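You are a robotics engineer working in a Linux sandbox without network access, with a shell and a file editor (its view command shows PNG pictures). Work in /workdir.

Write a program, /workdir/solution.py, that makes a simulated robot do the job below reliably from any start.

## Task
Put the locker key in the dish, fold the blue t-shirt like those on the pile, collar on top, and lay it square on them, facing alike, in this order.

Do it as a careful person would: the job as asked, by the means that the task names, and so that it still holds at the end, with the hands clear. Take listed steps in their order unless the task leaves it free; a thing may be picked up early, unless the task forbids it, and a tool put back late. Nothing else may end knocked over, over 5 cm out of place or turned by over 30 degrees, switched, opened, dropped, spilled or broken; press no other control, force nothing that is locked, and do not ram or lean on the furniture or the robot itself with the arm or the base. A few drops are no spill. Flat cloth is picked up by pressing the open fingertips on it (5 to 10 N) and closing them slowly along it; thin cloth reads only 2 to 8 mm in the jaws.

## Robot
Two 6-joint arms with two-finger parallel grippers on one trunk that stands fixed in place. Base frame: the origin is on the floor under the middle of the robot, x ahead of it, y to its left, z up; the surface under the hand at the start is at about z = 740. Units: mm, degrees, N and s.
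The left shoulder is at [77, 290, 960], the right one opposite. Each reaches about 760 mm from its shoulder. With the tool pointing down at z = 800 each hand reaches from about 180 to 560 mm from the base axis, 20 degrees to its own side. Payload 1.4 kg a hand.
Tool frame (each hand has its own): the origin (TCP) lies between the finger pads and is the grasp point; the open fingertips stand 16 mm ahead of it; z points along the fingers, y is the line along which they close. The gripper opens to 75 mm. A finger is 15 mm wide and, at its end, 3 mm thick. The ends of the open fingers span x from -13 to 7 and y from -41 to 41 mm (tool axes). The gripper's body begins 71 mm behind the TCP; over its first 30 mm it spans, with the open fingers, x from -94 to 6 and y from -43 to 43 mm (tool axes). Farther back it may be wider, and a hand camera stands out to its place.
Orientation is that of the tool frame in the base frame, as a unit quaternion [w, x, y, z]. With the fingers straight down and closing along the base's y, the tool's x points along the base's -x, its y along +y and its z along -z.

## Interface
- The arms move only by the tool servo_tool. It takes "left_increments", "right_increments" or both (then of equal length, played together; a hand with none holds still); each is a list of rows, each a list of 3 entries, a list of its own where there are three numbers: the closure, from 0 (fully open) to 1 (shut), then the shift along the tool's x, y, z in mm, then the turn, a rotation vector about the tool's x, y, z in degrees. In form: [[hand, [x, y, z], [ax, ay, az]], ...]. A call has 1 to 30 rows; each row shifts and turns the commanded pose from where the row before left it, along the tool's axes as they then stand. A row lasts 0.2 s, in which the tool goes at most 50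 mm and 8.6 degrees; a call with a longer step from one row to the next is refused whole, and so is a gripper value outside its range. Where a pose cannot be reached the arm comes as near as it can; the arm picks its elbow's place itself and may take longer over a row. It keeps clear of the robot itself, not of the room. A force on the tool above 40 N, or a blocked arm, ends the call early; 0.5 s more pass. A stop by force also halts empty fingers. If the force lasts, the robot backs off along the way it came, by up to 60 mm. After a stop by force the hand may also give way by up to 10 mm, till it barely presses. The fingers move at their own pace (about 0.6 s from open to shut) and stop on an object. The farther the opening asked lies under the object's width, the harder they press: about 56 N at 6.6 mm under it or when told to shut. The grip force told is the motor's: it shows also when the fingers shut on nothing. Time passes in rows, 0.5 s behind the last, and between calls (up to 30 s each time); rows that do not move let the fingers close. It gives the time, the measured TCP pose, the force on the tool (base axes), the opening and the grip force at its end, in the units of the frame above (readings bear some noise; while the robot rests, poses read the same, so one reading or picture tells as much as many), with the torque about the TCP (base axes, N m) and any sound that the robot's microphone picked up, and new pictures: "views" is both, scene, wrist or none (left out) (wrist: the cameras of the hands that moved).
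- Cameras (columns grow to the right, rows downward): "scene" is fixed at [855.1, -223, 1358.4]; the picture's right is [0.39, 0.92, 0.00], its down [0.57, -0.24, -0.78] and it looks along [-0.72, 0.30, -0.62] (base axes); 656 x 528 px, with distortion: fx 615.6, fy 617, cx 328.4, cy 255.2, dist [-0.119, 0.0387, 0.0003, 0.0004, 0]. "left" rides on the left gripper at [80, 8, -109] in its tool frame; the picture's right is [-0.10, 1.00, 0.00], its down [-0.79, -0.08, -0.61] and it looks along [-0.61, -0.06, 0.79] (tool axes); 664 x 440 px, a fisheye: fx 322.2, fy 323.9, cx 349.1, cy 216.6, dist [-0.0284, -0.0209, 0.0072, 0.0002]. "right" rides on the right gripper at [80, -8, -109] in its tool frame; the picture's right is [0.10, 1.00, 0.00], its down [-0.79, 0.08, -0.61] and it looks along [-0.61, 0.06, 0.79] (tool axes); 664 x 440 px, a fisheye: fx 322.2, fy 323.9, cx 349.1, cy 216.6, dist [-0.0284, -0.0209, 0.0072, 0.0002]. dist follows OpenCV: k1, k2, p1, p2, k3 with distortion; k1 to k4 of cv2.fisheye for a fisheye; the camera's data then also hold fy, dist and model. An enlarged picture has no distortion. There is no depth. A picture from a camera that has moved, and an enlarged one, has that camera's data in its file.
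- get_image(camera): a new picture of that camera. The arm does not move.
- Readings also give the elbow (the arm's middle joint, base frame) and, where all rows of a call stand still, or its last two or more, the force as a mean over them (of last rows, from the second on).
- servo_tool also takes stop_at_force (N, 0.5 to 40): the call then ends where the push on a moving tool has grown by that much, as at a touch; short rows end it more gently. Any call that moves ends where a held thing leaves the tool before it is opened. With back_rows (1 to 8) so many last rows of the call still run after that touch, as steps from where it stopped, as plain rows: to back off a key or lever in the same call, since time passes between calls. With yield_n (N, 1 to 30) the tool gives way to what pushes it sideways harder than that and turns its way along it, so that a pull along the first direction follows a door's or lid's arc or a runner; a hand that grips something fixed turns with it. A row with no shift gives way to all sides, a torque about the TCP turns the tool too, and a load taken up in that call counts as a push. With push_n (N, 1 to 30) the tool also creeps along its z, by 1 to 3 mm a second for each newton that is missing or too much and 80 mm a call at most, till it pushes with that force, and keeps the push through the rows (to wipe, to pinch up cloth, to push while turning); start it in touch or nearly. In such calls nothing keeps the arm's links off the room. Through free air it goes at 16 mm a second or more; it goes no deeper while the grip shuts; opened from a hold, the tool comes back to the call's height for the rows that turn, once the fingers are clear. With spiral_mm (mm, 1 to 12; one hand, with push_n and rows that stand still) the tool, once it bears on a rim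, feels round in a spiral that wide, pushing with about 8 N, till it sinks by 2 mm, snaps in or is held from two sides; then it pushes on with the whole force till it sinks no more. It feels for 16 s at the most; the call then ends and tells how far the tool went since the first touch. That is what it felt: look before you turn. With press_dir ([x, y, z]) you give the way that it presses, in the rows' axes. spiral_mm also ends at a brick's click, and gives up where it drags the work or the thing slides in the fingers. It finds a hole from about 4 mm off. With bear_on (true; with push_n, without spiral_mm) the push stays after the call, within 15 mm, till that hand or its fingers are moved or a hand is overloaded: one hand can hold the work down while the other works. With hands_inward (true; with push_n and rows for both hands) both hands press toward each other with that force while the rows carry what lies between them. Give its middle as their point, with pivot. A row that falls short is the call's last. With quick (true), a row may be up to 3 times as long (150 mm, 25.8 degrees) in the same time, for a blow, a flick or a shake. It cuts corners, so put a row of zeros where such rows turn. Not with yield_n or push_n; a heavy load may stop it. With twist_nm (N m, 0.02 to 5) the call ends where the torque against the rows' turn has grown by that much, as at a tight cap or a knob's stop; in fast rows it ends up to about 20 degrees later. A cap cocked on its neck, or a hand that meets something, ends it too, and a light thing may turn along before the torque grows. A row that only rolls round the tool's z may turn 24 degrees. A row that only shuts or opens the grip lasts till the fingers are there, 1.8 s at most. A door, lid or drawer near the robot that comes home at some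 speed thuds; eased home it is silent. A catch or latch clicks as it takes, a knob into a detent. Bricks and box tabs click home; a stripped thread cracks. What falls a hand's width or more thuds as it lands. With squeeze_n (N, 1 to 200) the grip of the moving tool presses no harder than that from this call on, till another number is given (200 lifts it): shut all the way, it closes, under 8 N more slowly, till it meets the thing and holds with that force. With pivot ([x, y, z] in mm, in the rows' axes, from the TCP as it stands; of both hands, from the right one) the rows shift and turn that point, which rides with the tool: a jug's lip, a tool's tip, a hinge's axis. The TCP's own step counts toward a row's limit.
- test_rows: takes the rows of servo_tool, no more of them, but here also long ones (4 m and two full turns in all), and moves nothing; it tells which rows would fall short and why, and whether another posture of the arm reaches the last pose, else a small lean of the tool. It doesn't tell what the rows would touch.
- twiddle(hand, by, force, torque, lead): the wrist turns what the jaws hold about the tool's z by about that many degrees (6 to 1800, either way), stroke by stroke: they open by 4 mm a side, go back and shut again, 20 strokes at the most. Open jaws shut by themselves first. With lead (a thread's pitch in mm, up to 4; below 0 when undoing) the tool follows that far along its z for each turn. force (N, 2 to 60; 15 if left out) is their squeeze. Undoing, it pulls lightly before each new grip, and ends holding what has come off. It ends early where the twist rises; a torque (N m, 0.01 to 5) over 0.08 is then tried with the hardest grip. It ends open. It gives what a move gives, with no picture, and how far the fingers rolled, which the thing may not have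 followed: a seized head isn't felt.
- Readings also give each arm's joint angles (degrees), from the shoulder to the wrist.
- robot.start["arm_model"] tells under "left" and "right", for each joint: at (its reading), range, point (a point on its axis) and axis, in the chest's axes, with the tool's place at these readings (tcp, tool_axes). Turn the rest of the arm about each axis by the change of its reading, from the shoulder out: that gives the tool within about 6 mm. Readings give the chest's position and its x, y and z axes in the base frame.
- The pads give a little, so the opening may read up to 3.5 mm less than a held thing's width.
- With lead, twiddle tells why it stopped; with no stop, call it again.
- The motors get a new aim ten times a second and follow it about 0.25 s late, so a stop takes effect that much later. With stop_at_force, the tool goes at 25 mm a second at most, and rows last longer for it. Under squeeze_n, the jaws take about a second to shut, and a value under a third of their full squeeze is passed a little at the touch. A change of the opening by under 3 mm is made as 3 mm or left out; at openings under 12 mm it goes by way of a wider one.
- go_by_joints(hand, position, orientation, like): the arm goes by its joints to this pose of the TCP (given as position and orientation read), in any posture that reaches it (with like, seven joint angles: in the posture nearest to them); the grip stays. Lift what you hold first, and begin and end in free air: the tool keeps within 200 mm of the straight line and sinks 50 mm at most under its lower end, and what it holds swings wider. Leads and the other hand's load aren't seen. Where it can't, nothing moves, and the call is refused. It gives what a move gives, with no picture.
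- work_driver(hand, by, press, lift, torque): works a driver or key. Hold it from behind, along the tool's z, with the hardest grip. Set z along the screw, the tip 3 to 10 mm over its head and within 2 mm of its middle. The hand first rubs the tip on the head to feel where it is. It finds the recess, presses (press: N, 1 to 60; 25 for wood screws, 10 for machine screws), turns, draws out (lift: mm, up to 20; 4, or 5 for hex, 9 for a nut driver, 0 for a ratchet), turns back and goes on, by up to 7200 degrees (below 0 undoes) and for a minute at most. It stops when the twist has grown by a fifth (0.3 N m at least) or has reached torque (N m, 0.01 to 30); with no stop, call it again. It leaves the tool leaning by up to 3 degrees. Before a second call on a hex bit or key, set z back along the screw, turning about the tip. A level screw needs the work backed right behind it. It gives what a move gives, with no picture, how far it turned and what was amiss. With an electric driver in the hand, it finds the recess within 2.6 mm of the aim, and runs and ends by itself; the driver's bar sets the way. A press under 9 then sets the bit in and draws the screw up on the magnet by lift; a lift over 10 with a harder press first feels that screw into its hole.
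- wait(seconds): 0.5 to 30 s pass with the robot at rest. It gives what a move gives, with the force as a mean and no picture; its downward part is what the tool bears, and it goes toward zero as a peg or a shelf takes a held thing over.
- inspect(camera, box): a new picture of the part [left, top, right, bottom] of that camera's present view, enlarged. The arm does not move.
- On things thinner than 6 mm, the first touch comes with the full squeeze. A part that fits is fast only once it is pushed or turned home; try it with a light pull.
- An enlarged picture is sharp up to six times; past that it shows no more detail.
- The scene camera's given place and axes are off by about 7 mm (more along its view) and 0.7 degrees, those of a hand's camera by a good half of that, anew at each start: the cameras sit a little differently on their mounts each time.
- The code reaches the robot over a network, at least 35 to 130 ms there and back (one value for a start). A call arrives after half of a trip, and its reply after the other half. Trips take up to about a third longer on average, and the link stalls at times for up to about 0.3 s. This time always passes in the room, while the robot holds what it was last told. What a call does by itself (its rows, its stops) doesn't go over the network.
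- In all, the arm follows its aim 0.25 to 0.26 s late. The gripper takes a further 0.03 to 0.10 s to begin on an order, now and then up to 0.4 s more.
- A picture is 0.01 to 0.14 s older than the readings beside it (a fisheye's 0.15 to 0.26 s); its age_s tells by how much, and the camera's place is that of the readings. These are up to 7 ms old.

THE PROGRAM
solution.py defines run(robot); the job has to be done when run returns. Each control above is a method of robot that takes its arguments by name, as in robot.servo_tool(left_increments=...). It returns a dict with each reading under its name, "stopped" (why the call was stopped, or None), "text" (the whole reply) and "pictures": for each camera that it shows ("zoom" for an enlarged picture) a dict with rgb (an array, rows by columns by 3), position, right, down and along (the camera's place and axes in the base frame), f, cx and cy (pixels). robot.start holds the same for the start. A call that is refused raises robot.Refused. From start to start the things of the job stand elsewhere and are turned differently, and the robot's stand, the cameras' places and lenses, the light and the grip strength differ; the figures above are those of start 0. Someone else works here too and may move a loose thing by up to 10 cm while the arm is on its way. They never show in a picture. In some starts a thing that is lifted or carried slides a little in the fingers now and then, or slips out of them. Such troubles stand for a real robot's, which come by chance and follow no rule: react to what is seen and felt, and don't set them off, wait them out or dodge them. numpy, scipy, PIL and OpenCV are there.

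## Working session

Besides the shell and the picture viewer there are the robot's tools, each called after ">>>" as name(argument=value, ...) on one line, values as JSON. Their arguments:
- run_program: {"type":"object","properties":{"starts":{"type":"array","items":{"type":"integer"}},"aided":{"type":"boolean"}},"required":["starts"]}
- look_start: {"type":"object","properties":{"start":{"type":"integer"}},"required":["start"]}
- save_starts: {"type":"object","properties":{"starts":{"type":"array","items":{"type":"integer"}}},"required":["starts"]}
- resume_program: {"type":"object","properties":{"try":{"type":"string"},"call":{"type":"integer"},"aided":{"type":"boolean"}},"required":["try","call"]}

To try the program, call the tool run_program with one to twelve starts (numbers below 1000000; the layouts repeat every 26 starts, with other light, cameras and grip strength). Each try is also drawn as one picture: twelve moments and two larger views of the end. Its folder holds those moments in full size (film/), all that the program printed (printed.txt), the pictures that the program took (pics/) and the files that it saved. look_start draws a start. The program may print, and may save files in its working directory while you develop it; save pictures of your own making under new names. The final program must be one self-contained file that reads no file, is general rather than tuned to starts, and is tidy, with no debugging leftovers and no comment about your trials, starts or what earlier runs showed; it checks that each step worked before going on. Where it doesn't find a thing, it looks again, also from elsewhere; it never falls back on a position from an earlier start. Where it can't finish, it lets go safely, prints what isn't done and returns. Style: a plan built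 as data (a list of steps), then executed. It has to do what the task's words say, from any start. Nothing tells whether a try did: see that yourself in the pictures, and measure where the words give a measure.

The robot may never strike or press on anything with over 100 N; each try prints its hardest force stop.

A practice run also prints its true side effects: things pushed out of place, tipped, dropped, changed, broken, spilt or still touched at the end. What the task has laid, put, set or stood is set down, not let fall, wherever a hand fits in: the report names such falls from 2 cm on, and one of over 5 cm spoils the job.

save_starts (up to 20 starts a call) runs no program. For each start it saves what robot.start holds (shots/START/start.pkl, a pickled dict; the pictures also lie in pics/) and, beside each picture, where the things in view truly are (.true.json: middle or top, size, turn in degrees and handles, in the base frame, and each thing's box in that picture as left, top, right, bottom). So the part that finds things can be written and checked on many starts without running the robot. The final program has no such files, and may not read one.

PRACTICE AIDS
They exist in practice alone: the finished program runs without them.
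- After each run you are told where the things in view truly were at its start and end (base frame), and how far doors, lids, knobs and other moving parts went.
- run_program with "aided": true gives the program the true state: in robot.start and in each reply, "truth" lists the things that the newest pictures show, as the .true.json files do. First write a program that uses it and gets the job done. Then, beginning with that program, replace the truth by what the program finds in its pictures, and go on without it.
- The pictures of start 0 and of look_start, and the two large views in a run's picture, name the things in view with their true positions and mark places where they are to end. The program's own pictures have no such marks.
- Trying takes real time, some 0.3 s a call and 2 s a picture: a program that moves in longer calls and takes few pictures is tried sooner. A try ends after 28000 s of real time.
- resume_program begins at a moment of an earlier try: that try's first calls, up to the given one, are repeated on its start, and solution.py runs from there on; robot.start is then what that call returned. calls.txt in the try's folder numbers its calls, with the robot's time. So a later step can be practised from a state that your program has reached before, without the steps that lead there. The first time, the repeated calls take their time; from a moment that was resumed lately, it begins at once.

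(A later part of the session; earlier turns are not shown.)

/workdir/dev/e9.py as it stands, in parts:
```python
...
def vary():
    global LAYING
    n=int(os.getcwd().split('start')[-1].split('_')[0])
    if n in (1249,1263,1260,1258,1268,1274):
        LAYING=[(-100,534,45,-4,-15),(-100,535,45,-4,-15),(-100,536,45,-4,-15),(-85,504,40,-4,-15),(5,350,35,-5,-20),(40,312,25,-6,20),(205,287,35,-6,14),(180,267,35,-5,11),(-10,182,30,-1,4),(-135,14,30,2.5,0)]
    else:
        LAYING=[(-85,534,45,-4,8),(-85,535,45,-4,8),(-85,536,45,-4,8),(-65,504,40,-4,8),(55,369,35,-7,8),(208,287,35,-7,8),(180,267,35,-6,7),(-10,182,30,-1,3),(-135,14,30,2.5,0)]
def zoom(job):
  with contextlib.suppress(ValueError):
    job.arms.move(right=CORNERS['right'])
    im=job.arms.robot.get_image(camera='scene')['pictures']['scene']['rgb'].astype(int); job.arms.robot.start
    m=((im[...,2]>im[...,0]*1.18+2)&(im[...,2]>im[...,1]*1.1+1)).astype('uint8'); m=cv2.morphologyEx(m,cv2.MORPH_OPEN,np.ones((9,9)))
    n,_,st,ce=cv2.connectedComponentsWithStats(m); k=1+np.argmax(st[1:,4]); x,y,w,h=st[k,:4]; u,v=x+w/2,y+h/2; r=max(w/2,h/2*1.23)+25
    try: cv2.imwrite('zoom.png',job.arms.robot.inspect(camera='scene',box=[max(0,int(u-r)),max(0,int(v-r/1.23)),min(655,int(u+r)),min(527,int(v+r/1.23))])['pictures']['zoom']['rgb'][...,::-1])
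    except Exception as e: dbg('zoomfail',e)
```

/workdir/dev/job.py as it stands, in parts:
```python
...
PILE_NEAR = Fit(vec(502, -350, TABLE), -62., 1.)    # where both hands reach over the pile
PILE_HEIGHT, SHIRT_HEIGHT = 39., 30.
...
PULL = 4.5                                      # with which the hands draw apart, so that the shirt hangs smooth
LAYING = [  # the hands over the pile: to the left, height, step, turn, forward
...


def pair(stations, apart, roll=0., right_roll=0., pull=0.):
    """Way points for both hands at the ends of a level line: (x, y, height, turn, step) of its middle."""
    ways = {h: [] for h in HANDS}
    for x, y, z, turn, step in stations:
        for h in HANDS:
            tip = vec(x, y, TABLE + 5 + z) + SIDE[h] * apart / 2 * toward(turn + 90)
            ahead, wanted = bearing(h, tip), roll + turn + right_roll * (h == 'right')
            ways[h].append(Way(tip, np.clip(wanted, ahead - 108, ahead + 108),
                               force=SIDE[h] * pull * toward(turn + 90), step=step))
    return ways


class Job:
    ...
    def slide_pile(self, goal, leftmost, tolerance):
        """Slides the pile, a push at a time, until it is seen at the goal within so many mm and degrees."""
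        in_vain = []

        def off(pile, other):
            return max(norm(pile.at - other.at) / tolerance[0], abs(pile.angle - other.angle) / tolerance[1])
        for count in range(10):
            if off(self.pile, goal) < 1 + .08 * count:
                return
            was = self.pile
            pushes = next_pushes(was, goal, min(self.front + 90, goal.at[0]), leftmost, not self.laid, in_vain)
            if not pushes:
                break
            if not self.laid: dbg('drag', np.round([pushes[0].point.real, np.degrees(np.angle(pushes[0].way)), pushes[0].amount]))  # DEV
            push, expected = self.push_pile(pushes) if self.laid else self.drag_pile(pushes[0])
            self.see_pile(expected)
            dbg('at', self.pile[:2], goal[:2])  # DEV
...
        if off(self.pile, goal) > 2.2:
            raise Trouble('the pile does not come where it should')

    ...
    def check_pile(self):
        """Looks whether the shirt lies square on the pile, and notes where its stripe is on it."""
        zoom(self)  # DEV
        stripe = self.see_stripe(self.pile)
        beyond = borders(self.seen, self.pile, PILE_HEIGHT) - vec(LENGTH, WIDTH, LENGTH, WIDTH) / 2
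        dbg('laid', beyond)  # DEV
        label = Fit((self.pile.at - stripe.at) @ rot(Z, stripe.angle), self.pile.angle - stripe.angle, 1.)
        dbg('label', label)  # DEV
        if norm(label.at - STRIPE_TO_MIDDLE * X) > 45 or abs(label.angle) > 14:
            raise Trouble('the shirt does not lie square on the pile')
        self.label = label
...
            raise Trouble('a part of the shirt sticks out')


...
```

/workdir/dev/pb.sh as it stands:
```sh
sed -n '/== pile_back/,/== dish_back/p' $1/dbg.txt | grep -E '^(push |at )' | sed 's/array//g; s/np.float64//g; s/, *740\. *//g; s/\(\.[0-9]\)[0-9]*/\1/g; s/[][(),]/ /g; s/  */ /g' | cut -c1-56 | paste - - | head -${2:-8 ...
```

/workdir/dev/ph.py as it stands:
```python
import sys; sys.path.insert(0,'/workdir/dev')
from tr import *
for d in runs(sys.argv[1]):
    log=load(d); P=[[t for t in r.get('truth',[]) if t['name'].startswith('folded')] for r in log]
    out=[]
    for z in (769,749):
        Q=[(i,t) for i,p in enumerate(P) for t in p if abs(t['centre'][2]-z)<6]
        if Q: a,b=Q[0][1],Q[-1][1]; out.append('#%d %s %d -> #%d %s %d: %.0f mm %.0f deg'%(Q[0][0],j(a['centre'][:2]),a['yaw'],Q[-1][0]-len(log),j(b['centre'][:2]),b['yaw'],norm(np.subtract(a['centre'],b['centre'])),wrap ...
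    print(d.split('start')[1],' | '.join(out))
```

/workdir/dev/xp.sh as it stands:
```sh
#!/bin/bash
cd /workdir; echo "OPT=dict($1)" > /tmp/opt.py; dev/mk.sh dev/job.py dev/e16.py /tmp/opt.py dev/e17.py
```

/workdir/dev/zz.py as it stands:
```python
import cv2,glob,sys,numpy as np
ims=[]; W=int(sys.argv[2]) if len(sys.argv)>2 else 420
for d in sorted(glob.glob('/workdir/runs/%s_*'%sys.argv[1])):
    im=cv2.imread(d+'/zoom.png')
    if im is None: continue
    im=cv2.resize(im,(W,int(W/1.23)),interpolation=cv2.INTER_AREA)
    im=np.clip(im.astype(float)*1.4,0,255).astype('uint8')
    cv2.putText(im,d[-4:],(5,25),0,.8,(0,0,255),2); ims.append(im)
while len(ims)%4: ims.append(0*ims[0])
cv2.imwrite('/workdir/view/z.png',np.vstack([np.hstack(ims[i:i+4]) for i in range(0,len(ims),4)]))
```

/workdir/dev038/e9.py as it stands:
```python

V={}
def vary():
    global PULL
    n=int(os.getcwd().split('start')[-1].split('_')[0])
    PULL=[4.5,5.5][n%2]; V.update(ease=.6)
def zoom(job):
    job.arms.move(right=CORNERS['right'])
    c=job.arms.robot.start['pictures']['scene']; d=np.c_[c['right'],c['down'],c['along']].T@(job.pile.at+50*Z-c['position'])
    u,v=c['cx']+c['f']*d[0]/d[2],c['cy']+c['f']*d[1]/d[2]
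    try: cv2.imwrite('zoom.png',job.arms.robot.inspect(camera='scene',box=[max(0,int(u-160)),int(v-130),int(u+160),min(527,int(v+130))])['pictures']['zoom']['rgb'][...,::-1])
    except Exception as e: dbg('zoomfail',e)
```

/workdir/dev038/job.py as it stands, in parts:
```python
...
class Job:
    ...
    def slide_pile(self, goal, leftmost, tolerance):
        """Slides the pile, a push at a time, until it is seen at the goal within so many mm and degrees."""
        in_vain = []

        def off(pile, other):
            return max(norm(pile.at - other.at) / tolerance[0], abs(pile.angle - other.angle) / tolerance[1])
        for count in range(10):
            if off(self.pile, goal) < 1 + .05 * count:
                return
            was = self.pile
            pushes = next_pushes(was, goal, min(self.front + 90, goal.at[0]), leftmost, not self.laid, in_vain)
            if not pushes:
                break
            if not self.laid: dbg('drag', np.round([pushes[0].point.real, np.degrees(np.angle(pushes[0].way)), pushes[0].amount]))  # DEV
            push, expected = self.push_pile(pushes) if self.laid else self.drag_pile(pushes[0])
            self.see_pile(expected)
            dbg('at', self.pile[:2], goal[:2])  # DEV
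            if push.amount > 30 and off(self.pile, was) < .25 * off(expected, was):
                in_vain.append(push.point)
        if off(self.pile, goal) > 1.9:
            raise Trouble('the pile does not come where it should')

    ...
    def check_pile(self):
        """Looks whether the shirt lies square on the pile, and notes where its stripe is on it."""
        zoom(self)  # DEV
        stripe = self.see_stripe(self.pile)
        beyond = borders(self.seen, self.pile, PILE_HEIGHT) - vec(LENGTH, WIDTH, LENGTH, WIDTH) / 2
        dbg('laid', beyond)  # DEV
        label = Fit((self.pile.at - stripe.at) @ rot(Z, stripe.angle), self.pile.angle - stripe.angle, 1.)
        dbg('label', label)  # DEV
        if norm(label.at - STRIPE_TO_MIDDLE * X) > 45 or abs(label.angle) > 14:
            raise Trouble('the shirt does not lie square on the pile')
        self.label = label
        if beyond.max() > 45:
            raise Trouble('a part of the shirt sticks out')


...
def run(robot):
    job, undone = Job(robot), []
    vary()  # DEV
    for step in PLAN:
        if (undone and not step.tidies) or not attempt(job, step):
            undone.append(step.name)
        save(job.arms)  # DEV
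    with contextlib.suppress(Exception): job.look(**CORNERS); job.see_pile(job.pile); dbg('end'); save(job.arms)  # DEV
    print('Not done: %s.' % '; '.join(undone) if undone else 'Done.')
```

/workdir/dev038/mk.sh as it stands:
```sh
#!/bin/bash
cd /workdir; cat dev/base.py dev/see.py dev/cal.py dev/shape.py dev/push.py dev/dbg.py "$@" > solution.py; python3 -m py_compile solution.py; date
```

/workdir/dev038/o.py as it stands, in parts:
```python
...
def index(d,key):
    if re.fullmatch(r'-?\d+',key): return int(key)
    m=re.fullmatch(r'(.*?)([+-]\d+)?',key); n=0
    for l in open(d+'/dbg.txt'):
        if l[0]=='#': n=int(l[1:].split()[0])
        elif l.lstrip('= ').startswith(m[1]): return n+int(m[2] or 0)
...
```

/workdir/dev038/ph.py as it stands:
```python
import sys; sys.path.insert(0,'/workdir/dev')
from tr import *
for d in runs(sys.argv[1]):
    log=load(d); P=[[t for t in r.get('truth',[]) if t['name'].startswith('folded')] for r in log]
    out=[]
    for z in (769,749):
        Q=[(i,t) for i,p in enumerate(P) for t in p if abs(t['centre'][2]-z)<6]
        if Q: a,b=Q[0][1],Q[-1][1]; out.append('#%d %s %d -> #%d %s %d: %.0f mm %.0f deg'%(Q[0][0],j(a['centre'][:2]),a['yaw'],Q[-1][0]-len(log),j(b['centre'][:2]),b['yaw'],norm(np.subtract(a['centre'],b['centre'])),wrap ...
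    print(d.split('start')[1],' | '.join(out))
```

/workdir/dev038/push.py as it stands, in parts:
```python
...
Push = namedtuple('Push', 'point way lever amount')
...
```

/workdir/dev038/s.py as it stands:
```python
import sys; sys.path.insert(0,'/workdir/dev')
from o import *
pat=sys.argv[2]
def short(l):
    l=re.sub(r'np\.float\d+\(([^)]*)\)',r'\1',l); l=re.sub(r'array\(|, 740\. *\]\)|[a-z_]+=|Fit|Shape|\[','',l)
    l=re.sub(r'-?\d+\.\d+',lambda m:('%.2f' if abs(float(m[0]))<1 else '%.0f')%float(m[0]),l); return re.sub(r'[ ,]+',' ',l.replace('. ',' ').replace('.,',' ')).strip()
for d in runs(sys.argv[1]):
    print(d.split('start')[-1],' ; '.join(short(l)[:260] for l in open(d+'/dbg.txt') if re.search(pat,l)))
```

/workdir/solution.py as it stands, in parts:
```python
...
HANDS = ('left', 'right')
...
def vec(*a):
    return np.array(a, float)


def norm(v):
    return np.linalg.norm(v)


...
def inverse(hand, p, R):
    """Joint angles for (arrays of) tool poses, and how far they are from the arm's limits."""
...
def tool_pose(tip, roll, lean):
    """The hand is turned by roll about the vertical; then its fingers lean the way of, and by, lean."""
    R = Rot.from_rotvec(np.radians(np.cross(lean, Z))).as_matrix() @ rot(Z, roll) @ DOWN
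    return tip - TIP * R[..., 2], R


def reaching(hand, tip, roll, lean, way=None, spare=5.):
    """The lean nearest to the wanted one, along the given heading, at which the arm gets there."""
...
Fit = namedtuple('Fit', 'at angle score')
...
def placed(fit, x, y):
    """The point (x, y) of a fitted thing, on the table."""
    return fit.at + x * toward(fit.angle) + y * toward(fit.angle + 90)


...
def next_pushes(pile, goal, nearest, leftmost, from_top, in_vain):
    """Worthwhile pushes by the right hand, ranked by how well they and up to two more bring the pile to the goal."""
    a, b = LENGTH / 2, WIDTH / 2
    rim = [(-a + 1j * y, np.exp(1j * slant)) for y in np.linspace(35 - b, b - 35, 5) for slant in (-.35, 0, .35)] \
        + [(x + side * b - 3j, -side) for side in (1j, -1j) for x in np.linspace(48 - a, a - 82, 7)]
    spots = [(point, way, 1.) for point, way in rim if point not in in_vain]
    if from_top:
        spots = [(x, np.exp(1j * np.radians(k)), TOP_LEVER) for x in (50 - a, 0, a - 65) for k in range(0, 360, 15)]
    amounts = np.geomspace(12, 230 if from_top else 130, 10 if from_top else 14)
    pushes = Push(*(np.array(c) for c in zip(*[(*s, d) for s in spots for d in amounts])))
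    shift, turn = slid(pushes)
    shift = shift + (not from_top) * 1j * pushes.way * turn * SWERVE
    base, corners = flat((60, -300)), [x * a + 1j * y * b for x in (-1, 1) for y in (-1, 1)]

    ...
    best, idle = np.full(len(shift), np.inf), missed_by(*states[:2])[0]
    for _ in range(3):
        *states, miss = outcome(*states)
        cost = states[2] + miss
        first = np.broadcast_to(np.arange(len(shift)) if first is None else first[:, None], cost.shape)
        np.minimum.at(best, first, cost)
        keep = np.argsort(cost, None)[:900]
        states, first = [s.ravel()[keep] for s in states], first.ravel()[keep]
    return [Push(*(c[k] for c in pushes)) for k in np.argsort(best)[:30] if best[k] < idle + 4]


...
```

```bash
cd /workdir && python3 - <<'E'
old,new=eval(open('/tmp/edit.txt').read())
s=open('dev/push.py').read().replace(old,new)
s=s.replace("for point, way in rim if point not in in_vain]","for point, way in rim if all(point != push.point for push in in_vain)]")
s=s.replace("""    return [Push(*(c[k] for c in pushes)) for k in np.argsort(best)[:30] if best[k] < idle + 4]
""","""    ranked = [Push(*(c[k] for c in pushes)) for k in np.argsort(best)[:30] if best[k] < idle + 4]
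    return [p._replace(amount=p.amount + 10 * sum(abs(p.way - v.way) < 1 for v in in_vain)) for p in ranked]
""")
s=s.replace('''"""Worthwhile pushes by the right hand, ranked by how well they and up to two more bring the pile to the goal."""''',
'''"""Worthwhile pushes by the right hand, ranked by how well they and up to two more bring the pile to the goal.

    Where a push was in vain, that spot is left out and the pushes on its side go deeper.
    """''')
open('dev/push.py','w').write(s)
s=open('dev/job.py').read()
s=s.replace("""            if push.amount > 30 and off(self.pile, was) < .25 * off(expected, was):
                in_vain.append(push.point)""","""            if off(self.pile, was) < .25 * off(expected, was):
                in_vain.append(push)""")
a=s.index("LAYING = ["); b=s.index("def pair(")
s=s[:a]+'''LAYING = [  # the hands over the pile: to the left, height, step, turn, forward
    (-100, 534, 45, -4, -27), (-100, 535, 45, -4, -27), (-100, 536, 45, -4, -27),   # the shirt comes to rest
    (-85, 504, 40, -4, -27), (5, 350, 35, -5, -32),                                 # its left sleeve touches down
    (40, 312, 25, -6, 8), (240, 287, 35, -3, 0),                                    # its left side is drawn smooth
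    (213, 267, 35, -2.5, -2), (-5, 182, 30, 0, -2), (-132, 14, 30, 3.5, -4)]        # its chest is laid over that


'''+s[b:]
s=s.replace("if beyond.max() > 45:","if beyond.max() > 50:")
s=s.replace("    vary()  # DEV\n","")
open('dev/job.py','w').write(s)
s=open('dev/e9.py').read()
open('dev/e9.py','w').write("\n"+s[s.index("def zoom"):])
E
bash dev/mk.sh dev/job.py dev/e9.py; python3 dev/fake.py none "0,290,(560,-440,5)" 2>&1 | tail -5; python3 - <<'E'
exec(open('/workdir/solution.py').read())
for pile in (PILE_NEAR, Fit(vec(515,-340,740),-58,1)):
  w=pair([(*placed(pile, -19 + shift, across)[:2], z + PILE_HEIGHT, pile.angle + 90 + turn, step) for across, z, step, turn, shift in LAYING], 300, -90)
  for h in HANDS: print(h,[(round(norm(reaching(h,a.tip,a.roll,a.lean))),round(float(inverse(h,*tool_pose(a.tip,a.roll,reaching(h,a.tip,a.roll,a.lean)))[1]))) for a in w[h]])
E
```

```text
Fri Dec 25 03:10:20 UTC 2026
== fetch_pile drag [111. -90. 119.]
== fetch_pile drag [-126.  150.   86.]
== pile_back push [-176. -101.  -20.   52.] 2.7047749491013646 69.81099839937913 [  2.8 -19.8   0. ]
== pile_back push [-176. -101.  -20.   36.] 1.7158772315625215 -130.4516118367966 [ 18.5 -17.3   0. ]
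== pile_back push [-128.  133.  -90.   21.] 6.600813199128017 84.91200997233025 [ -2.7 -19.8   0. ]
left [(92, 7), (92, 7), (92, 6), (86, 7), (60, 7), (62, 5), (72, 7), (66, 7), (44, 7), (32, 8)]
right [(72, 5), (74, 9), (74, 9), (68, 9), (44, 9), (46, 9), (72, 6), (64, 6), (24, 8), (0, 19)]
left [(92, 6), (92, 5), (92, 5), (86, 6), (60, 8), (62, 7), (68, 6), (64, 9), (44, 8), (34, 9)]
right [(74, 6), (74, 6), (74, 5), (70, 9), (46, 8), (48, 8), (76, 7), (68, 8), (26, 5), (0, 10)]
```

>>> run_program(starts=[1276,1260,1253,1254,1255,1256,1259,1261,1264,1265,1266,1267], aided=true)

```text
start 1276: the program ran to its end; ended at 507 s after 191 calls; force stops 1, the hardest at 40 N; side effects: none; picture: runs/052_start1276/film.png
truly, at the start (base frame, mm): locker key middle [317.0, -45.0, 748.0], turned 85.0 degrees; dish top [401.0, 455.0, 744.0], turned -107.0 degrees; blue t-shirt middle [467.0, 66.0, 755.0], its own corners (two of the hem, then the upper outer ends) [[648.0, 354.0, 742.0], [287.0, 326.0, 742.0], [372.0, 62.0, 741.0], [561.0, 81.0, 741.0]], the middle of its top edge [453.0, -21.0, 772.0], 39% lying open; dish middle [401.0, 455.0, 752.0], turned -107.0 degrees
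truly, at the end (base frame, mm): locker key middle [401.0, 464.0, 752.0], turned 168.0 degrees; dish top [402.0, 464.0, 744.0], turned -108.0 degrees; blue t-shirt middle [460.0, -380.0, 791.0], its own corners (two of the hem, then the upper outer ends) [[599.0, -285.0, 781.0], [572.0, -440.0, 792.0], [527.0, -349.0, 782.0], [495.0, -383.0, 780.0]], the middle of its top edge [637.0, -353.0, 781.0], 31% lying open
Done.

start 1260: the program ran to its end; ended at 392 s after 144 calls; force stops 0; side effects: none; picture: runs/052_start1260/film.png
truly, at the start (base frame, mm): locker key middle [392.0, -179.0, 748.0], turned 34.0 degrees; dish top [454.0, 433.0, 744.0], turned -121.0 degrees; blue t-shirt middle [517.0, 16.0, 755.0], its own corners (two of the hem, then the upper outer ends) [[698.0, 304.0, 742.0], [337.0, 276.0, 742.0], [422.0, 12.0, 741.0], [611.0, 31.0, 741.0]], the middle of its top edge [503.0, -71.0, 772.0], 39% lying open; folded blue t-shirt middle [514.0, -426.0, 769.0], turned -82.0 degrees; folded blue t-shirt middle [530.0, -423.0, 749.0], turned -84.0 degrees; dish middle [454.0, 433.0, 752.0], turned -121.0 degrees
truly, at the end (base frame, mm): locker key middle [443.0, 450.0, 752.0], turned 63.0 degrees; dish top [452.0, 447.0, 744.0], turned -123.0 degrees; blue t-shirt middle [502.0, -423.0, 792.0], its own corners (two of the hem, then the upper outer ends) [[651.0, -384.0, 781.0], [652.0, -501.0, 781.0], [543.0, -381.0, 789.0], [510.0, -439.0, 780.0]], the middle of its top edge [676.0, -411.0, 781.0], 29% lying open
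Done.

start 1253: the program ran to its end; ended at 382 s after 141 calls; force stops 0; side effects: none; picture: runs/052_start1253/film.png
truly, at the start (base frame, mm): locker key middle [374.0, -308.0, 748.0], turned 45.0 degrees; dish top [470.0, 252.0, 744.0], turned -90.0 degrees; blue t-shirt middle [517.0, -84.0, 755.0], its own corners (two of the hem, then the upper outer ends) [[698.0, 204.0, 742.0], [337.0, 176.0, 742.0], [422.0, -88.0, 741.0], [611.0, -69.0, 741.0]], the middle of its top edge [503.0, -171.0, 772.0], 39% lying open; dish middle [470.0, 252.0, 752.0], turned -90.0 degrees
truly, at the end (base frame, mm): locker key middle [476.0, 263.0, 752.0], turned 138.0 degrees; dish top [476.0, 258.0, 744.0], turned -91.0 degrees; blue t-shirt middle [540.0, -506.0, 792.0], its own corners (two of the hem, then the upper outer ends) [[704.0, -475.0, 781.0], [679.0, -585.0, 781.0], [573.0, -488.0, 788.0], [561.0, -536.0, 780.0]], the middle of its top edge [712.0, -500.0, 783.0], 29% lying open
Done.

start 1254: the program ran to its end; ended at 372 s after 136 calls; force stops 0; side effects: none; picture: runs/052_start1254/film.png
truly, at the start (base frame, mm): locker key middle [361.0, -160.0, 748.0], turned 70.0 degrees; dish top [474.0, 393.0, 744.0], turned -54.0 degrees; blue t-shirt middle [517.0, 16.0, 755.0], its own corners (two of the hem, then the upper outer ends) [[698.0, 304.0, 742.0], [337.0, 276.0, 742.0], [422.0, 12.0, 741.0], [611.0, 31.0, 741.0]], the middle of its top edge [503.0, -71.0, 772.0], 39% lying open; dish middle [474.0, 393.0, 752.0], turned -54.0 degrees; folded blue t-shirt middle [624.0, -412.0, 769.0], turned -84.0 degrees; folded blue t-shirt middle [640.0, -413.0, 749.0], turned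 -87.0 degrees
truly, at the end (base frame, mm): locker key middle [471.0, 402.0, 752.0], turned 146.0 degrees; dish top [473.0, 401.0, 744.0], turned -55.0 degrees; blue t-shirt middle [608.0, -423.0, 791.0], its own corners (two of the hem, then the upper outer ends) [[787.0, -328.0, 773.0], [729.0, -473.0, 781.0], [627.0, -396.0, 784.0], [665.0, -429.0, 780.0]], the middle of its top edge [787.0, -446.0, 781.0], 31% lying open
Done.

start 1255: the program ran to its end; ended at 401 s after 150 calls; force stops 0; side effects: none; picture: runs/052_start1255/film.png
truly, at the start (base frame, mm): locker key middle [302.0, -99.0, 748.0], turned 104.0 degrees; dish top [357.0, 350.0, 744.0], turned -92.0 degrees; blue t-shirt middle [467.0, 16.0, 755.0], its own corners (two of the hem, then the upper outer ends) [[648.0, 304.0, 742.0], [287.0, 276.0, 742.0], [372.0, 12.0, 741.0], [561.0, 31.0, 741.0]], the middle of its top edge [453.0, -71.0, 772.0], 39% lying open; folded blue t-shirt middle [491.0, -405.0, 769.0], turned -86.0 degrees; dish middle [357.0, 350.0, 752.0], turned -92.0 degrees; folded blue t-shirt middle [507.0, -408.0, 749.0], turned -89.0 degrees
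truly, at the end (base frame, mm): locker key middle [357.0, 340.0, 752.0], turned 173.0 degrees; dish top [358.0, 347.0, 744.0], turned -93.0 degrees; blue t-shirt middle [465.0, -404.0, 791.0], its own corners (two of the hem, then the upper outer ends) [[561.0, -395.0, 781.0], [585.0, -467.0, 796.0], [511.0, -378.0, 792.0], [506.0, -437.0, 780.0]], the middle of its top edge [657.0, -371.0, 781.0], 31% lying open
Done.

start 1256: the program ran to its end; ended at 405 s after 152 calls; force stops 0; side effects: none; picture: runs/052_start1256/film.png
truly, at the start (base frame, mm): locker key middle [373.0, -114.0, 748.0], turned 94.0 degrees; dish top [476.0, 399.0, 744.0], turned -116.0 degrees; blue t-shirt middle [517.0, 16.0, 755.0], its own corners (two of the hem, then the upper outer ends) [[698.0, 304.0, 742.0], [337.0, 276.0, 742.0], [422.0, 12.0, 741.0], [611.0, 31.0, 741.0]], the middle of its top edge [503.0, -71.0, 772.0], 39% lying open; dish middle [476.0, 399.0, 752.0], turned -116.0 degrees
truly, at the end (base frame, mm): locker key middle [472.0, 411.0, 752.0], turned 162.0 degrees; dish top [476.0, 411.0, 744.0], turned -117.0 degrees; blue t-shirt middle [532.0, -425.0, 792.0], its own corners (two of the hem, then the upper outer ends) [[714.0, -376.0, 781.0], [660.0, -498.0, 781.0], [565.0, -402.0, 788.0], [557.0, -457.0, 780.0]], the middle of its top edge [702.0, -439.0, 783.0], 29% lying open
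Done.

start 1259: the program ran to its end; ended at 367 s after 134 calls; force stops 0; side effects: none; picture: runs/052_start1259/film.png
truly, at the start (base frame, mm): locker key middle [320.0, -144.0, 748.0], turned 106.0 degrees; dish top [393.0, 340.0, 744.0], turned -109.0 degrees; blue t-shirt middle [467.0, -34.0, 755.0], its own corners (two of the hem, then the upper outer ends) [[648.0, 254.0, 742.0], [287.0, 226.0, 742.0], [372.0, -38.0, 741.0], [561.0, -19.0, 741.0]], the middle of its top edge [453.0, -121.0, 772.0], 39% lying open; dish middle [393.0, 340.0, 752.0], turned -109.0 degrees; folded blue t-shirt middle [543.0, -500.0, 769.0], turned -80.0 degrees; folded blue t-shirt middle [559.0, -497.0, 749.0], turned -82.0 degrees
truly, at the end (base frame, mm): locker key middle [390.0, 333.0, 752.0], turned 172.0 degrees; dish top [390.0, 341.0, 744.0], turned -108.0 degrees; blue t-shirt middle [505.0, -518.0, 790.0], its own corners (two of the hem, then the upper outer ends) [[640.0, -452.0, 781.0], [637.0, -563.0, 782.0], [551.0, -487.0, 790.0], [557.0, -535.0, 780.0]], the middle of its top edge [689.0, -476.0, 781.0], 32% lying open
Done.

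start 1261: the program ran to its end; ended at 385 s after 144 calls; force stops 1, the hardest at 40 N; side effects: none; picture: runs/052_start1261/film.png
truly, at the start (base frame, mm): locker key middle [300.0, -273.0, 748.0], turned 57.0 degrees; dish top [384.0, 335.0, 744.0], turned -73.0 degrees; blue t-shirt middle [467.0, -34.0, 755.0], its own corners (two of the hem, then the upper outer ends) [[648.0, 254.0, 742.0], [287.0, 226.0, 742.0], [372.0, -38.0, 741.0], [561.0, -19.0, 741.0]], the middle of its top edge [453.0, -121.0, 772.0], 39% lying open; dish middle [384.0, 335.0, 752.0], turned -73.0 degrees
truly, at the end (base frame, mm): locker key middle [387.0, 345.0, 752.0], turned 155.0 degrees; dish top [388.0, 346.0, 744.0], turned -72.0 degrees; blue t-shirt middle [541.0, -493.0, 790.0], its own corners (two of the hem, then the upper outer ends) [[680.0, -408.0, 781.0], [672.0, -563.0, 781.0], [619.0, -477.0, 780.0], [559.0, -493.0, 780.0]], the middle of its top edge [722.0, -471.0, 781.0], 31% lying open
Done.

start 1264: the program ran to its end; ended at 412 s after 150 calls; force stops 1, the hardest at 40 N; side effects: none; picture: runs/052_start1264/film.png
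truly, at the start (base frame, mm): locker key middle [367.0, -302.0, 748.0], turned 67.0 degrees; dish top [380.0, 266.0, 744.0], turned -117.0 degrees; blue t-shirt middle [467.0, -84.0, 755.0], its own corners (two of the hem, then the upper outer ends) [[648.0, 204.0, 742.0], [287.0, 176.0, 742.0], [372.0, -88.0, 741.0], [561.0, -69.0, 741.0]], the middle of its top edge [453.0, -171.0, 772.0], 39% lying open; dish middle [380.0, 266.0, 752.0], turned -117.0 degrees; folded blue t-shirt middle [476.0, -539.0, 769.0], turned -88.0 degrees; folded blue t-shirt middle [494.0, -545.0, 749.0], turned -91.0 degrees
truly, at the end (base frame, mm): locker key middle [385.0, 277.0, 752.0], turned 131.0 degrees; dish top [382.0, 275.0, 744.0], turned -117.0 degrees; blue t-shirt middle [442.0, -552.0, 789.0], its own corners (two of the hem, then the upper outer ends) [[567.0, -491.0, 784.0], [589.0, -604.0, 781.0], [494.0, -508.0, 786.0], [468.0, -569.0, 780.0]], the middle of its top edge [628.0, -534.0, 781.0], 31% lying open
Done.

start 1265: the program ran to its end; ended at 357 s after 130 calls; force stops 0; side effects: none; picture: runs/052_start1265/film.png
truly, at the start (base frame, mm): locker key middle [405.0, -176.0, 748.0], turned 88.0 degrees; dish top [511.0, 437.0, 744.0], turned -70.0 degrees; blue t-shirt middle [517.0, 16.0, 755.0], its own corners (two of the hem, then the upper outer ends) [[698.0, 304.0, 742.0], [337.0, 276.0, 742.0], [422.0, 12.0, 741.0], [611.0, 31.0, 741.0]], the middle of its top edge [503.0, -71.0, 772.0], 39% lying open; dish middle [511.0, 437.0, 752.0], turned -70.0 degrees; folded blue t-shirt middle [590.0, -420.0, 769.0], turned -92.0 degrees; folded blue t-shirt middle [607.0, -430.0, 749.0], turned -94.0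 degrees
truly, at the end (base frame, mm): locker key middle [516.0, 451.0, 752.0], turned 163.0 degrees; dish top [513.0, 448.0, 744.0], turned -67.0 degrees; blue t-shirt middle [580.0, -413.0, 789.0], its own corners (two of the hem, then the upper outer ends) [[737.0, -381.0, 781.0], [735.0, -514.0, 781.0], [621.0, -389.0, 784.0], [606.0, -441.0, 780.0]], the middle of its top edge [749.0, -423.0, 787.0], 31% lying open
Done.

start 1266: the program ran to its end; ended at 347 s after 126 calls; force stops 0; side effects: none; picture: runs/052_start1266/film.png
truly, at the start (base frame, mm): locker key middle [302.0, -183.0, 748.0], turned 50.0 degrees; dish top [321.0, 424.0, 744.0], turned -95.0 degrees; blue t-shirt middle [467.0, 16.0, 755.0], its own corners (two of the hem, then the upper outer ends) [[648.0, 304.0, 742.0], [287.0, 276.0, 742.0], [372.0, 12.0, 741.0], [561.0, 31.0, 741.0]], the middle of its top edge [453.0, -71.0, 772.0], 39% lying open; dish middle [321.0, 424.0, 752.0], turned -95.0 degrees
truly, at the end (base frame, mm): locker key middle [325.0, 435.0, 752.0], turned 162.0 degrees; dish top [324.0, 432.0, 744.0], turned -96.0 degrees; blue t-shirt middle [542.0, -393.0, 791.0], its own corners (two of the hem, then the upper outer ends) [[705.0, -411.0, 781.0], [667.0, -518.0, 781.0], [570.0, -373.0, 784.0], [565.0, -423.0, 780.0]], the middle of its top edge [707.0, -442.0, 791.0], 29% lying open
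Done.

start 1267: the program ran to its end; ended at 481 s after 190 calls; force stops 0; side effects: none; picture: runs/052_start1267/film.png
truly, at the start (base frame, mm): locker key middle [304.0, -68.0, 748.0], turned 62.0 degrees; dish top [342.0, 449.0, 744.0], turned -121.0 degrees; blue t-shirt middle [467.0, 66.0, 755.0], its own corners (two of the hem, then the upper outer ends) [[648.0, 354.0, 742.0], [287.0, 326.0, 742.0], [372.0, 62.0, 741.0], [561.0, 81.0, 741.0]], the middle of its top edge [453.0, -21.0, 772.0], 39% lying open; dish middle [342.0, 449.0, 752.0], turned -121.0 degrees
truly, at the end (base frame, mm): locker key middle [330.0, 442.0, 752.0], turned 165.0 degrees; dish top [332.0, 447.0, 744.0], turned -119.0 degrees; blue t-shirt middle [465.0, -395.0, 794.0], its own corners (two of the hem, then the upper outer ends) [[591.0, -416.0, 781.0], [503.0, -474.0, 785.0], [502.0, -390.0, 802.0], [521.0, -420.0, 780.0]], the middle of its top edge [633.0, -420.0, 787.0], 28% lying open
Done.
```

```bash
cd /workdir; python3 dev/s.py 052 'TROUBLE|STOP' | cut -c1-170; python3 dev/tr.py 052 f | grep -v laid0; python3 dev/ph.py 052 | sed -E 's/#[^:]*://g'; python3 dev/zz.py 052 400
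```

```text
1253 
1254 
1255 
1256 
1259 
1260 
1261 STOP the arm stopped: stopped in row 3 (right hand): the force on the tool passed its limit at 40 N (the readings are from after the stop); the commanded pose is now
1264 STOP the arm stopped: stopped in row 3 (right hand): the force on the tool passed its limit at 40 N (the readings are from after the stop); the commanded pose is now
1265 
1266 
1267 
1276 STOP the arm stopped: stopped in row 3 (right hand): the force on the tool passed its limit at 40 N (the readings are from after the stop); the commanded pose is now
1253 laid -168,137 -162,-139 145,-130 164,138 | neck 162,9,43 | top 38 hem 155,128
1254 laid -156,132 -186,-149 142,-141 175,142 | neck 169,-28,41 | top 42 hem 170,109
1255 laid -197,142 -196,-140 146,-126 140,134 | neck 158,9,41 | top 40 hem 58,76
1256 laid -158,133 -179,-125 144,-139 176,136 | neck 159,-2,42 | top 40 hem 170,122
1259 laid -183,139 -197,-146 138,-146 140,140 | neck 158,1,41 | top 36 hem 114,88
1260 laid -173,129 -165,-132 135,-132 157,134 | neck 160,-3,42 | top 42 hem 137,124
1261 laid -182,162 -187,-134 141,-138 128,153 | neck 154,9,41 | top 39 hem 117,93
1264 laid -195,150 -194,-141 143,-129 126,137 | neck 155,-1,41 | top 36 hem 98,107
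1265 laid -180,152 -172,-136 145,-140 156,148 | neck 149,6,47 | top 38 hem 135,142
1266 laid -156,131 -175,-126 136,-144 173,127 | neck 162,-19,51 | top 47 hem 155,135
1267 laid -166,146 -173,-142 132,-103 130,151 | neck 148,26,48 | top 53 hem 107,35
1276 laid -171,147 -171,-143 147,-137 146,146 | neck 162,-1,41 | top 47 hem 134,84
1253  13 mm -1 deg |  13 mm -4 deg
1254  17 mm -8 deg |  33 mm -12 deg
1255  13 mm 1 deg |  21 mm 3 deg
1256  5 mm -7 deg |  11 mm -11 deg
1259  13 mm 0 deg |  23 mm -3 deg
1260  1 mm -3 deg |  7 mm -7 deg
1261  8 mm -6 deg |  27 mm -15 deg
1264  7 mm 4 deg |  4 mm 2 deg
1265  2 mm -3 deg |  5 mm -6 deg
1266  9 mm -12 deg |  16 mm -16 deg
1267  12 mm -10 deg |  21 mm -7 deg
1276  9 mm 6 deg |  13 mm -3 deg
```

View /workdir/view/z.png

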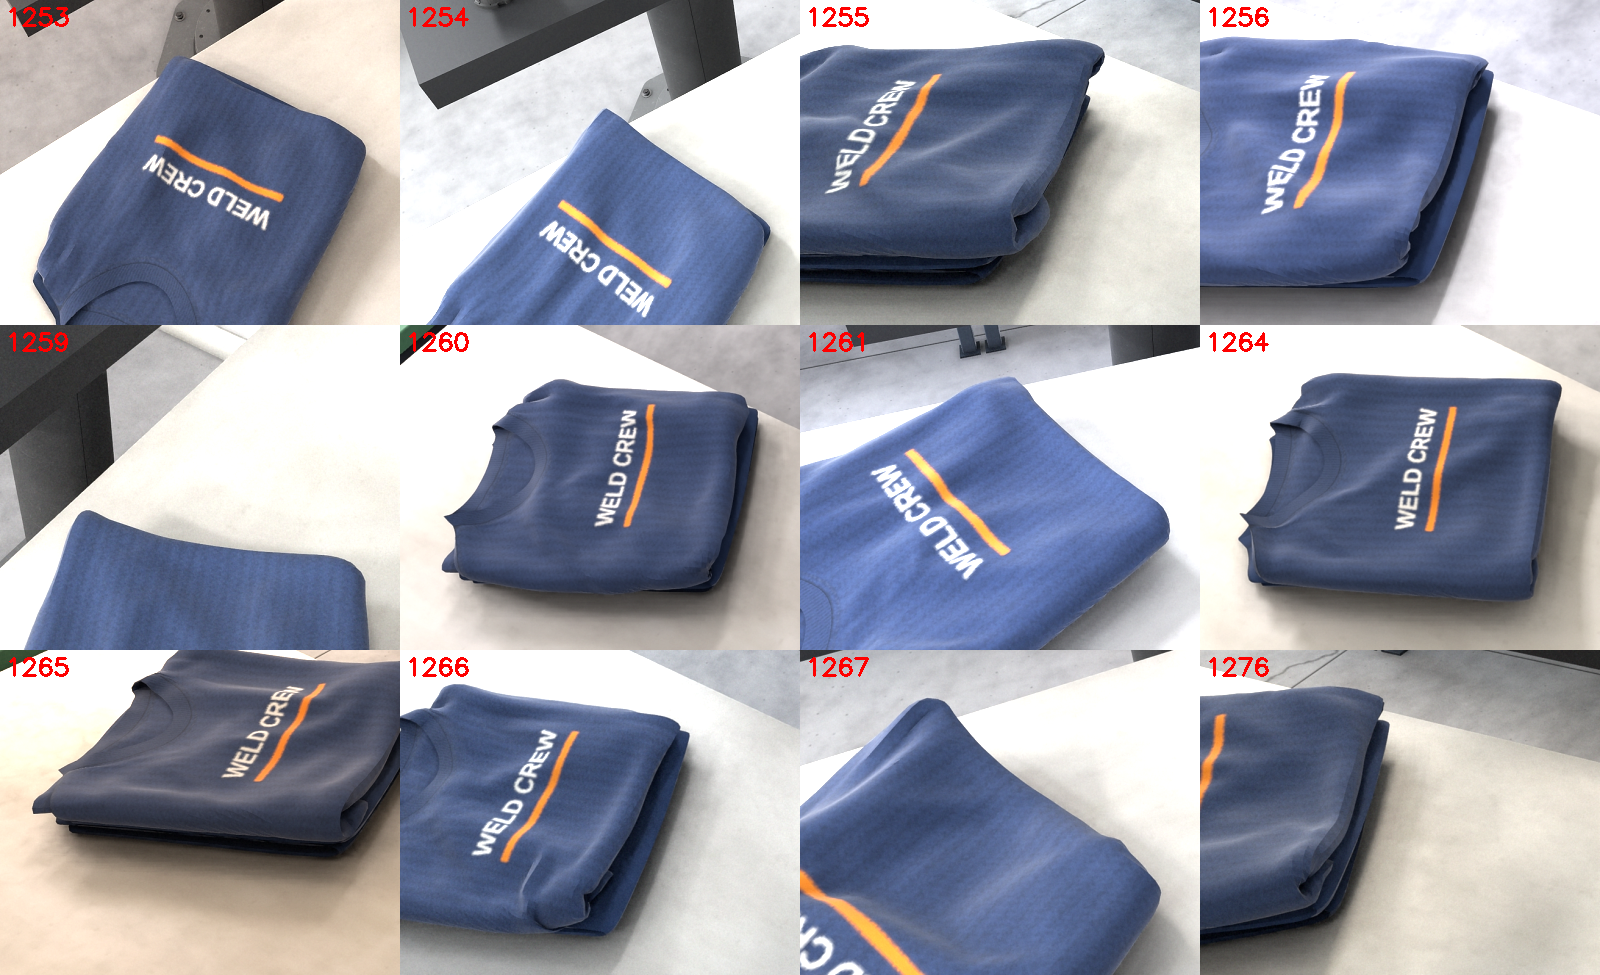

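```bash
cd /workdir && cat dev/tr.py; for d in runs/052_start*; do echo -n "${d##*start} "; grep -E '^(reach|inward|choice|gaps|drawn|laid0)' $d/dbg.txt | tail -6 | sed 's/np.float64//g; s/\(\.[0-9]\)[0-9]*/\1/g' | tr '\n' ' ' | cut -c1-200; echo; done
```

```text
import sys; sys.path.insert(0,'/workdir/dev')
from o import *
def nums(l): return [float(x) for x in re.findall(r'-?\d+\.?\d*(?:e-?\d+)?',re.sub(r'np\.float\d+','',l))]
def shirt(log,n):
    for r in log[n::-1][:3]:
        for t in r.get('truth',[]):
            if t['name']=='blue t-shirt': return t
def upper(log,n):
    for r in log[n::-1]:
        for t in r.get('truth',[]):
            if t['name'].startswith('folded') and t['centre'][2]>760:
                f=Fit(level(t['centre']),wrap(t['yaw']+90+30,180)-30,1); return f._replace(at=placed(f,*SHIFT))
SHIFT=(0,0)
def loc(fit,p): return ((np.array(p)-fit.at)@rot(Z,fit.angle)).round().astype(int).tolist()
def j(x): return str(x).replace(' ','').replace('],[',' ').replace('[','').replace(']','')
if __name__=='__main__':
  for d in runs(sys.argv[1]):
    log=load(d); pile=None; name=d.split('start')[-1]
    for l in open(d+'/dbg.txt'):
        if l[0]=='#': n=int(l[1:].split()[0])
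        if l.startswith('mark'):
            v=nums(l); m=Fit(vec(v[0],v[1],740),v[3],1); pile=upper(log,n)
            if 'm' in sys.argv[2]: print(name,'mark',loc(pile,m.at)[:2],round(m.angle-pile.angle,1))
        if l.startswith('=='): step=l.split()[1]
        if l.startswith('half ') and 'h' in sys.argv[2]:
            v=nums(l); s=Fit(vec(v[0],v[1],740),v[3],1); t=shirt(log,n)
            print(name,'half hem',j([loc(s,p)[:2] for p in t['own_corners'][:2]]),'neck',j(loc(s,t['neck'])[:2]),'box',j([loc(s,p)[:2] for p in t['corners'][:2]]))
        if l.startswith('lay') and 'l' in sys.argv[2] or l.startswith('laid') and 'f' in sys.argv[2] and pile:
            t=shirt(log,n)
            if t: print(name,l[:5].strip(),j([loc(pile,p)[:2] for p in t['corners']]),'| neck',j(loc(pile,t['neck'])),'| top',int(t['top_z']-779),'hem',j([loc(pile,p)[0] for p in t['own_corners'][:2]]))
            if l.startswith('laid '): pile=None
1253 reach 127.5 192.0 -5.9 inward -2.7 choice [(-6, 14), (-6, 32)] gaps [2.3, 4.2] laid0 11.2 drawn [15.4  1.2  0.8] 21.2 

1254 reach 133.5 184.0 -1.2 inward 16.0 choice [(-1, 25), (-1, 36)] gaps [2.0, 5.3] laid0 16.0 drawn [18.8 -0.7  0.2] 26.0 

1255 reach 142.0 180.0 -3.4 inward 8.2 choice [(-3, 25), (-3, 32)] gaps [2.1, 4.2] laid0 22.8 drawn [33.5  2.8  8.6] 32.8 

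1256 reach 127.5 189.0 -5.8 inward 0.1 choice [(-6, 14), (-6, 36)] gaps [2.0, 5.2] laid0 11.2 drawn [7.2 0.9 1.9] 21.2 

1259 reach 146.5 179.0 0.2 inward 16.0 choice [(0, 25), (0, 32)] gaps [3.5, 7.2] laid0 26.4 drawn [31.  -0.7  2.6] 36.4 

1260 reach 132.5 183.0 -3.6 inward 7.8 choice [(-4, 14), (-4, 30)] gaps [1.9, 7.7] laid0 15.2 drawn [19.1  2.9  3.9] 25.2 

1261 reach 142.0 184.0 -2.6 inward 15.5 choice [(-3, 14), (-3, 28)] gaps [4.8, 4.9] laid0 22.8 drawn [31.7 -1.4 -1.8] 32.8 

1264 reach 130.5 183.0 -0.0 inward 14.5 choice [(0, 25), (0, 40)] gaps [3.3, 5.5] laid0 13.6 drawn [9.7 0.2 0.9] 23.6 

1265 reach 115.5 202.0 -6.5 inward -0.9 choice [(-7, 14), (-7, 36)] gaps [3.0, 8.4] laid0 8.0 drawn [2.6 2.6 0. ] 18.0 

1266 reach 117.0 193.0 -2.8 inward 7.7 choice [(-3, 25), (-3, 38)] gaps [2.5, 8.2] laid0 8.0 drawn [13.7  1.6  3.5] 18.0 

1267 reach 158.5 183.0 -3.0 inward 13.4 choice [(-3, 14), (-3, 24)] gaps [1.6, 7.1] laid0 36.0 drawn [27.  -0.1 -2.4] 40.0 

1276 reach 143.0 181.0 -2.7 inward 15.3 choice [(-3, 14), (-3, 28)] gaps [3.9, 5.0] laid0 23.6 drawn [30.9 -4.7 -4. ] 33.6 
```

```bash
cd /workdir && cat dev/xp.sh; ls dev; cat dev/o.py | head -40; sed -n '/== fold_onto_pile/,/== smooth/p' runs/052_start1266/dbg.txt | cut -c1-190
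```

```text
#!/bin/bash
cd /workdir; echo "OPT=dict($1)" > /tmp/opt.py; dev/mk.sh dev/job.py dev/e16.py /tmp/opt.py dev/e17.py
ba.py
ba2.py
base.py
bo.py
c.py
c2.py
c3.py
c4.py
cal.pkl
cal.py
chain.py
dbg.py
e1.py
e10.py
e11.py
e12.py
e13.py
e14.py
e15.py
e16.py
e17.py
e2.py
e3.py
e4.py
e5.py
e6.py
e7.py
e8.py
e9.py
exp.py
fake.py
job.py
job_019.py
job_021.py
job_strip.py
kin.py
lag.py
lean.py
lib.py
m.py
mk.py
mk.sh
mkres.py
mkres2.py
mont.py
mos.py
o.py
old022
old023
old027
old035
ortho0.py
p.py
p2.py
pb.sh
pe.py
ph.py
pl.py
ps.py
pu.py
push.py
push_019.py
push_021.py
pv.py
q.py
res.py
rg.py
rg2.py
rg3.pkl
rg3.py
s.py
search.py
see.py
sh.py
shape.py
show.py
sk.py
sn.py
st.py
sz.py
t.py
t2.py
t3.py
t4.py
t5.py
t6.py
tr.py
true_off.pkl
u.py
v.py
vis.py
vis2.py
x.py
x15.sh
xp.sh
zz.py
import sys,glob,re
for f in ('base','see','cal','shape','push','dbg'): exec(open(f'/workdir/dev/{f}.py').read())
def runs(tag):
    if '_' in tag:
        t,ns=tag.split('_',1); return [d for n in ns.split('+') for d in glob.glob(f'/workdir/runs/{t}_start{n}')]
    return sorted(glob.glob(f'/workdir/runs/{tag}*'),key=lambda d:(d.split('/')[-1][:3],int(re.findall(r'\d+',d)[-1])))
def index(d,key):
    if re.fullmatch(r'-?\d+',key): return int(key)
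    m=re.fullmatch(r'(.*?)([+-]\d+)?',key); n=0
    for l in open(d+'/dbg.txt'):
        if l[0]=='#': n=int(l[1:].split()[0])
        elif l.lstrip('= ').startswith(m[1]): return n+int(m[2] or 0)
def load(d): return pickle.load(open(d+'/log.pkl','rb'))
def gam(im):
    return (255*np.clip(im/np.percentile(im.mean(2),92)*1.0,0,1)**0.65).astype('u1')
def gridp(box,res,z=745):
    XX,YY=np.meshgrid(np.arange(box[1],box[0],-res),np.arange(box[3],box[2],-res),indexing='ij'); return np.dstack([XX,YY,np.full_like(XX,z,float)])
def ortho(w,box,res=1.5,z=745):
    im=w.sample(gam(w.rgb),gridp(box,res,z))
    for x in range(200,box[1],100):
        for y in range(-900,1000,100): cv2.circle(im,(int((box[3]-y)/res),int((box[1]-x)/res)),4 if y==0 and x==500 else 2,(255,255,0),-1)
    return im
def sheet(ims,cols,width,lab):
    h=int(width*ims[0].shape[0]/ims[0].shape[1]); out=[]
    for im,l in zip(ims,lab):
        im=cv2.resize(im,(width,h),interpolation=cv2.INTER_AREA); cv2.putText(im,l,(3,14),0,.5,(255,40,40),1,cv2.LINE_AA); out.append(im)
    while len(out)%cols: out.append(out[0]*0)
    cv2.imwrite('/workdir/view/s.png',np.vstack([np.hstack(out[i:i+cols]) for i in range(0,len(out),cols)])[...,::-1])
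if __name__=='__main__':
    # o.py tag cols width box idx:cam[:r] ...
    ims=[];lab=[];box=eval(sys.argv[4])
    for tag in sys.argv[1].split(','):
      for d in runs(tag):
        try: log=load(d)
        except Exception as e: print(d,e); continue
        for spec in sys.argv[5:]:
            s=spec.split(':'); cam={'l':'left','r':'right','s':'scene'}[s[1]]
            try: r=log[index(d,s[0])]; c=r['pictures'][cam]
            except Exception: print('missing',d,spec); continue
            off=log[-1].get('offsets',{}).get(cam,np.zeros(6))
== fold_onto_pile
#52 t=166.6 (7s) r | l [361 364 898] e[ 3  1 -2] F[3 0 0] g31.9 | r [ 338  -87 1333] e[ 1  1 -1] F[2 0 1] g74.8  
pile (array([ 501.8, -358.5,  740. ]), np.float64(-68.1996098978492)) Fit(at=array([ 484.1, -315.2,  740. ]), angle=np.float64(-67.87149681939752), score=np.float64(167.84866259596703))
mark Fit(at=array([ 484.1, -315.2,  740. ]), angle=np.float64(-67.87149681939752), score=1)
#53 t=170.3 (5s) r | l [361 364 898] e[ 3  1 -2] F[2 0 0] g31.9 | r [ 459 -349  967] e[ 0 -1  3] F[-3  1 -1] g74.8  
sight Fit(at=array([ 482.8, -327.1,  740. ]), angle=np.float64(-67.89548241953159), score=np.float64(171.6689821457314))
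#54 t=174.6 (4s)  | l [361 364 898] e[ 3  1 -2] F[2 1 0] g31.9 | r [ 305 -434 1257] e[ 1 -2 -3] F[ 1 -2  3] g74.8  
#55 t=180.2 (7s) l | l [ 392 -240  934] e[ 3 -1  7] F[0 2 0] g74.8 | r [ 304 -434 1258] e[ 1 -2 -3] F[1 0 0] g74.8  
sight Fit(at=array([ 496.3, -332.2,  740. ]), angle=np.float64(-68.51701824816413), score=np.float64(176.87224458565657))
#56 t=185.2 (6s) rl | l [ 307  430 1257] e[ 2 -1 -1] F[-1 -1 -3] g74.8 | r [ 305 -436 1260] e[ 1 -4 -1] F[-1 -2  2] g74.8  
half Fit(at=array([456.4, 129.6, 740. ]), angle=np.float64(-4.651066650137238), score=np.float64(175.58692604626964)) -4.0 0.8681908249855042 115.0
#57 t=189.9 (7s) rl | l [383 151 992] e[1 0 1] F[-2  1 -1] g74.8 | r [562 -24 940] e[ 4 -4  1] F[0 0 0] g74.8  
close Fit(at=array([444.6, 127.7, 740. ]), angle=np.float64(-4.662497404306478), score=np.float64(176.3930155763428)) Fit(at=array([658., 120., 740.]), angle=-4.325533325068619, score=0.6219
reach 117.0 193.0 -2.820239251083597
inward 7.783704914908528
test left hand would fall short: row 4 (row 4: the arm would meet the other arm; short by 6.0 mm and 0.0 degrees; another posture of the arm reaches the la
choice [(-3, 25), (-3, 38)]
#58 t=192.4 (3s)  | l [334  -8 826] e[ 1 -4  5] F[0 0 1] g37.0 | r [624 -12 834] e[ 2 -4  9] F[-11  -7   0] g55.9  
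#59 t=195.7 (39s)  | l [337 -11 763] e[ 20 -21  27] F[ 0  0 12] g2.5 | r [631  -3 766] e[35 17 58] F[-3 -2  8] g8.2  
gaps [2.5, 8.2]
#60 t=200.0 (85s)  | l [ 294   28 1304] e[ 7 -4 -7] F[ 2 -4  6] g2.1 | r [ 534 -167 1291] e[ -4  11 -15] F[0 2 0] g4.0  
#61 t=202.9 (35s)  | l [ 356 -215 1327] e[  0  -4 -15] F[ -4   7 -10] g2.1 | r [ 429 -515 1324] e[ 0  6 -6] F[-1  3 -4] g4.0  
#62 t=209.7 (101s)  | l [ 383 -246  900] e[ 2 -2 10] F[ 2 -6  1] g1.9 | r [ 494 -525  890] e[ 0  0 -9] F[ 8 -5  0] g3.8  
#63 t=211.3 (31s)  | l [ 321 -277  818] e[ 6 -2 11] F[0 6 1] g1.9 | r [ 439 -546  818] e[ 4 -3  6] F[-2  3  2] g3.8  
#64 t=216.0 (48s)  | l [ 320 -270  928] e[  0   1 -13] F[ 3 -6  1] g31.9 | r [ 442 -541  933] e[ 0 -2 -8] F[ 0  0 -2] g32.7  
== smooth_collar
```

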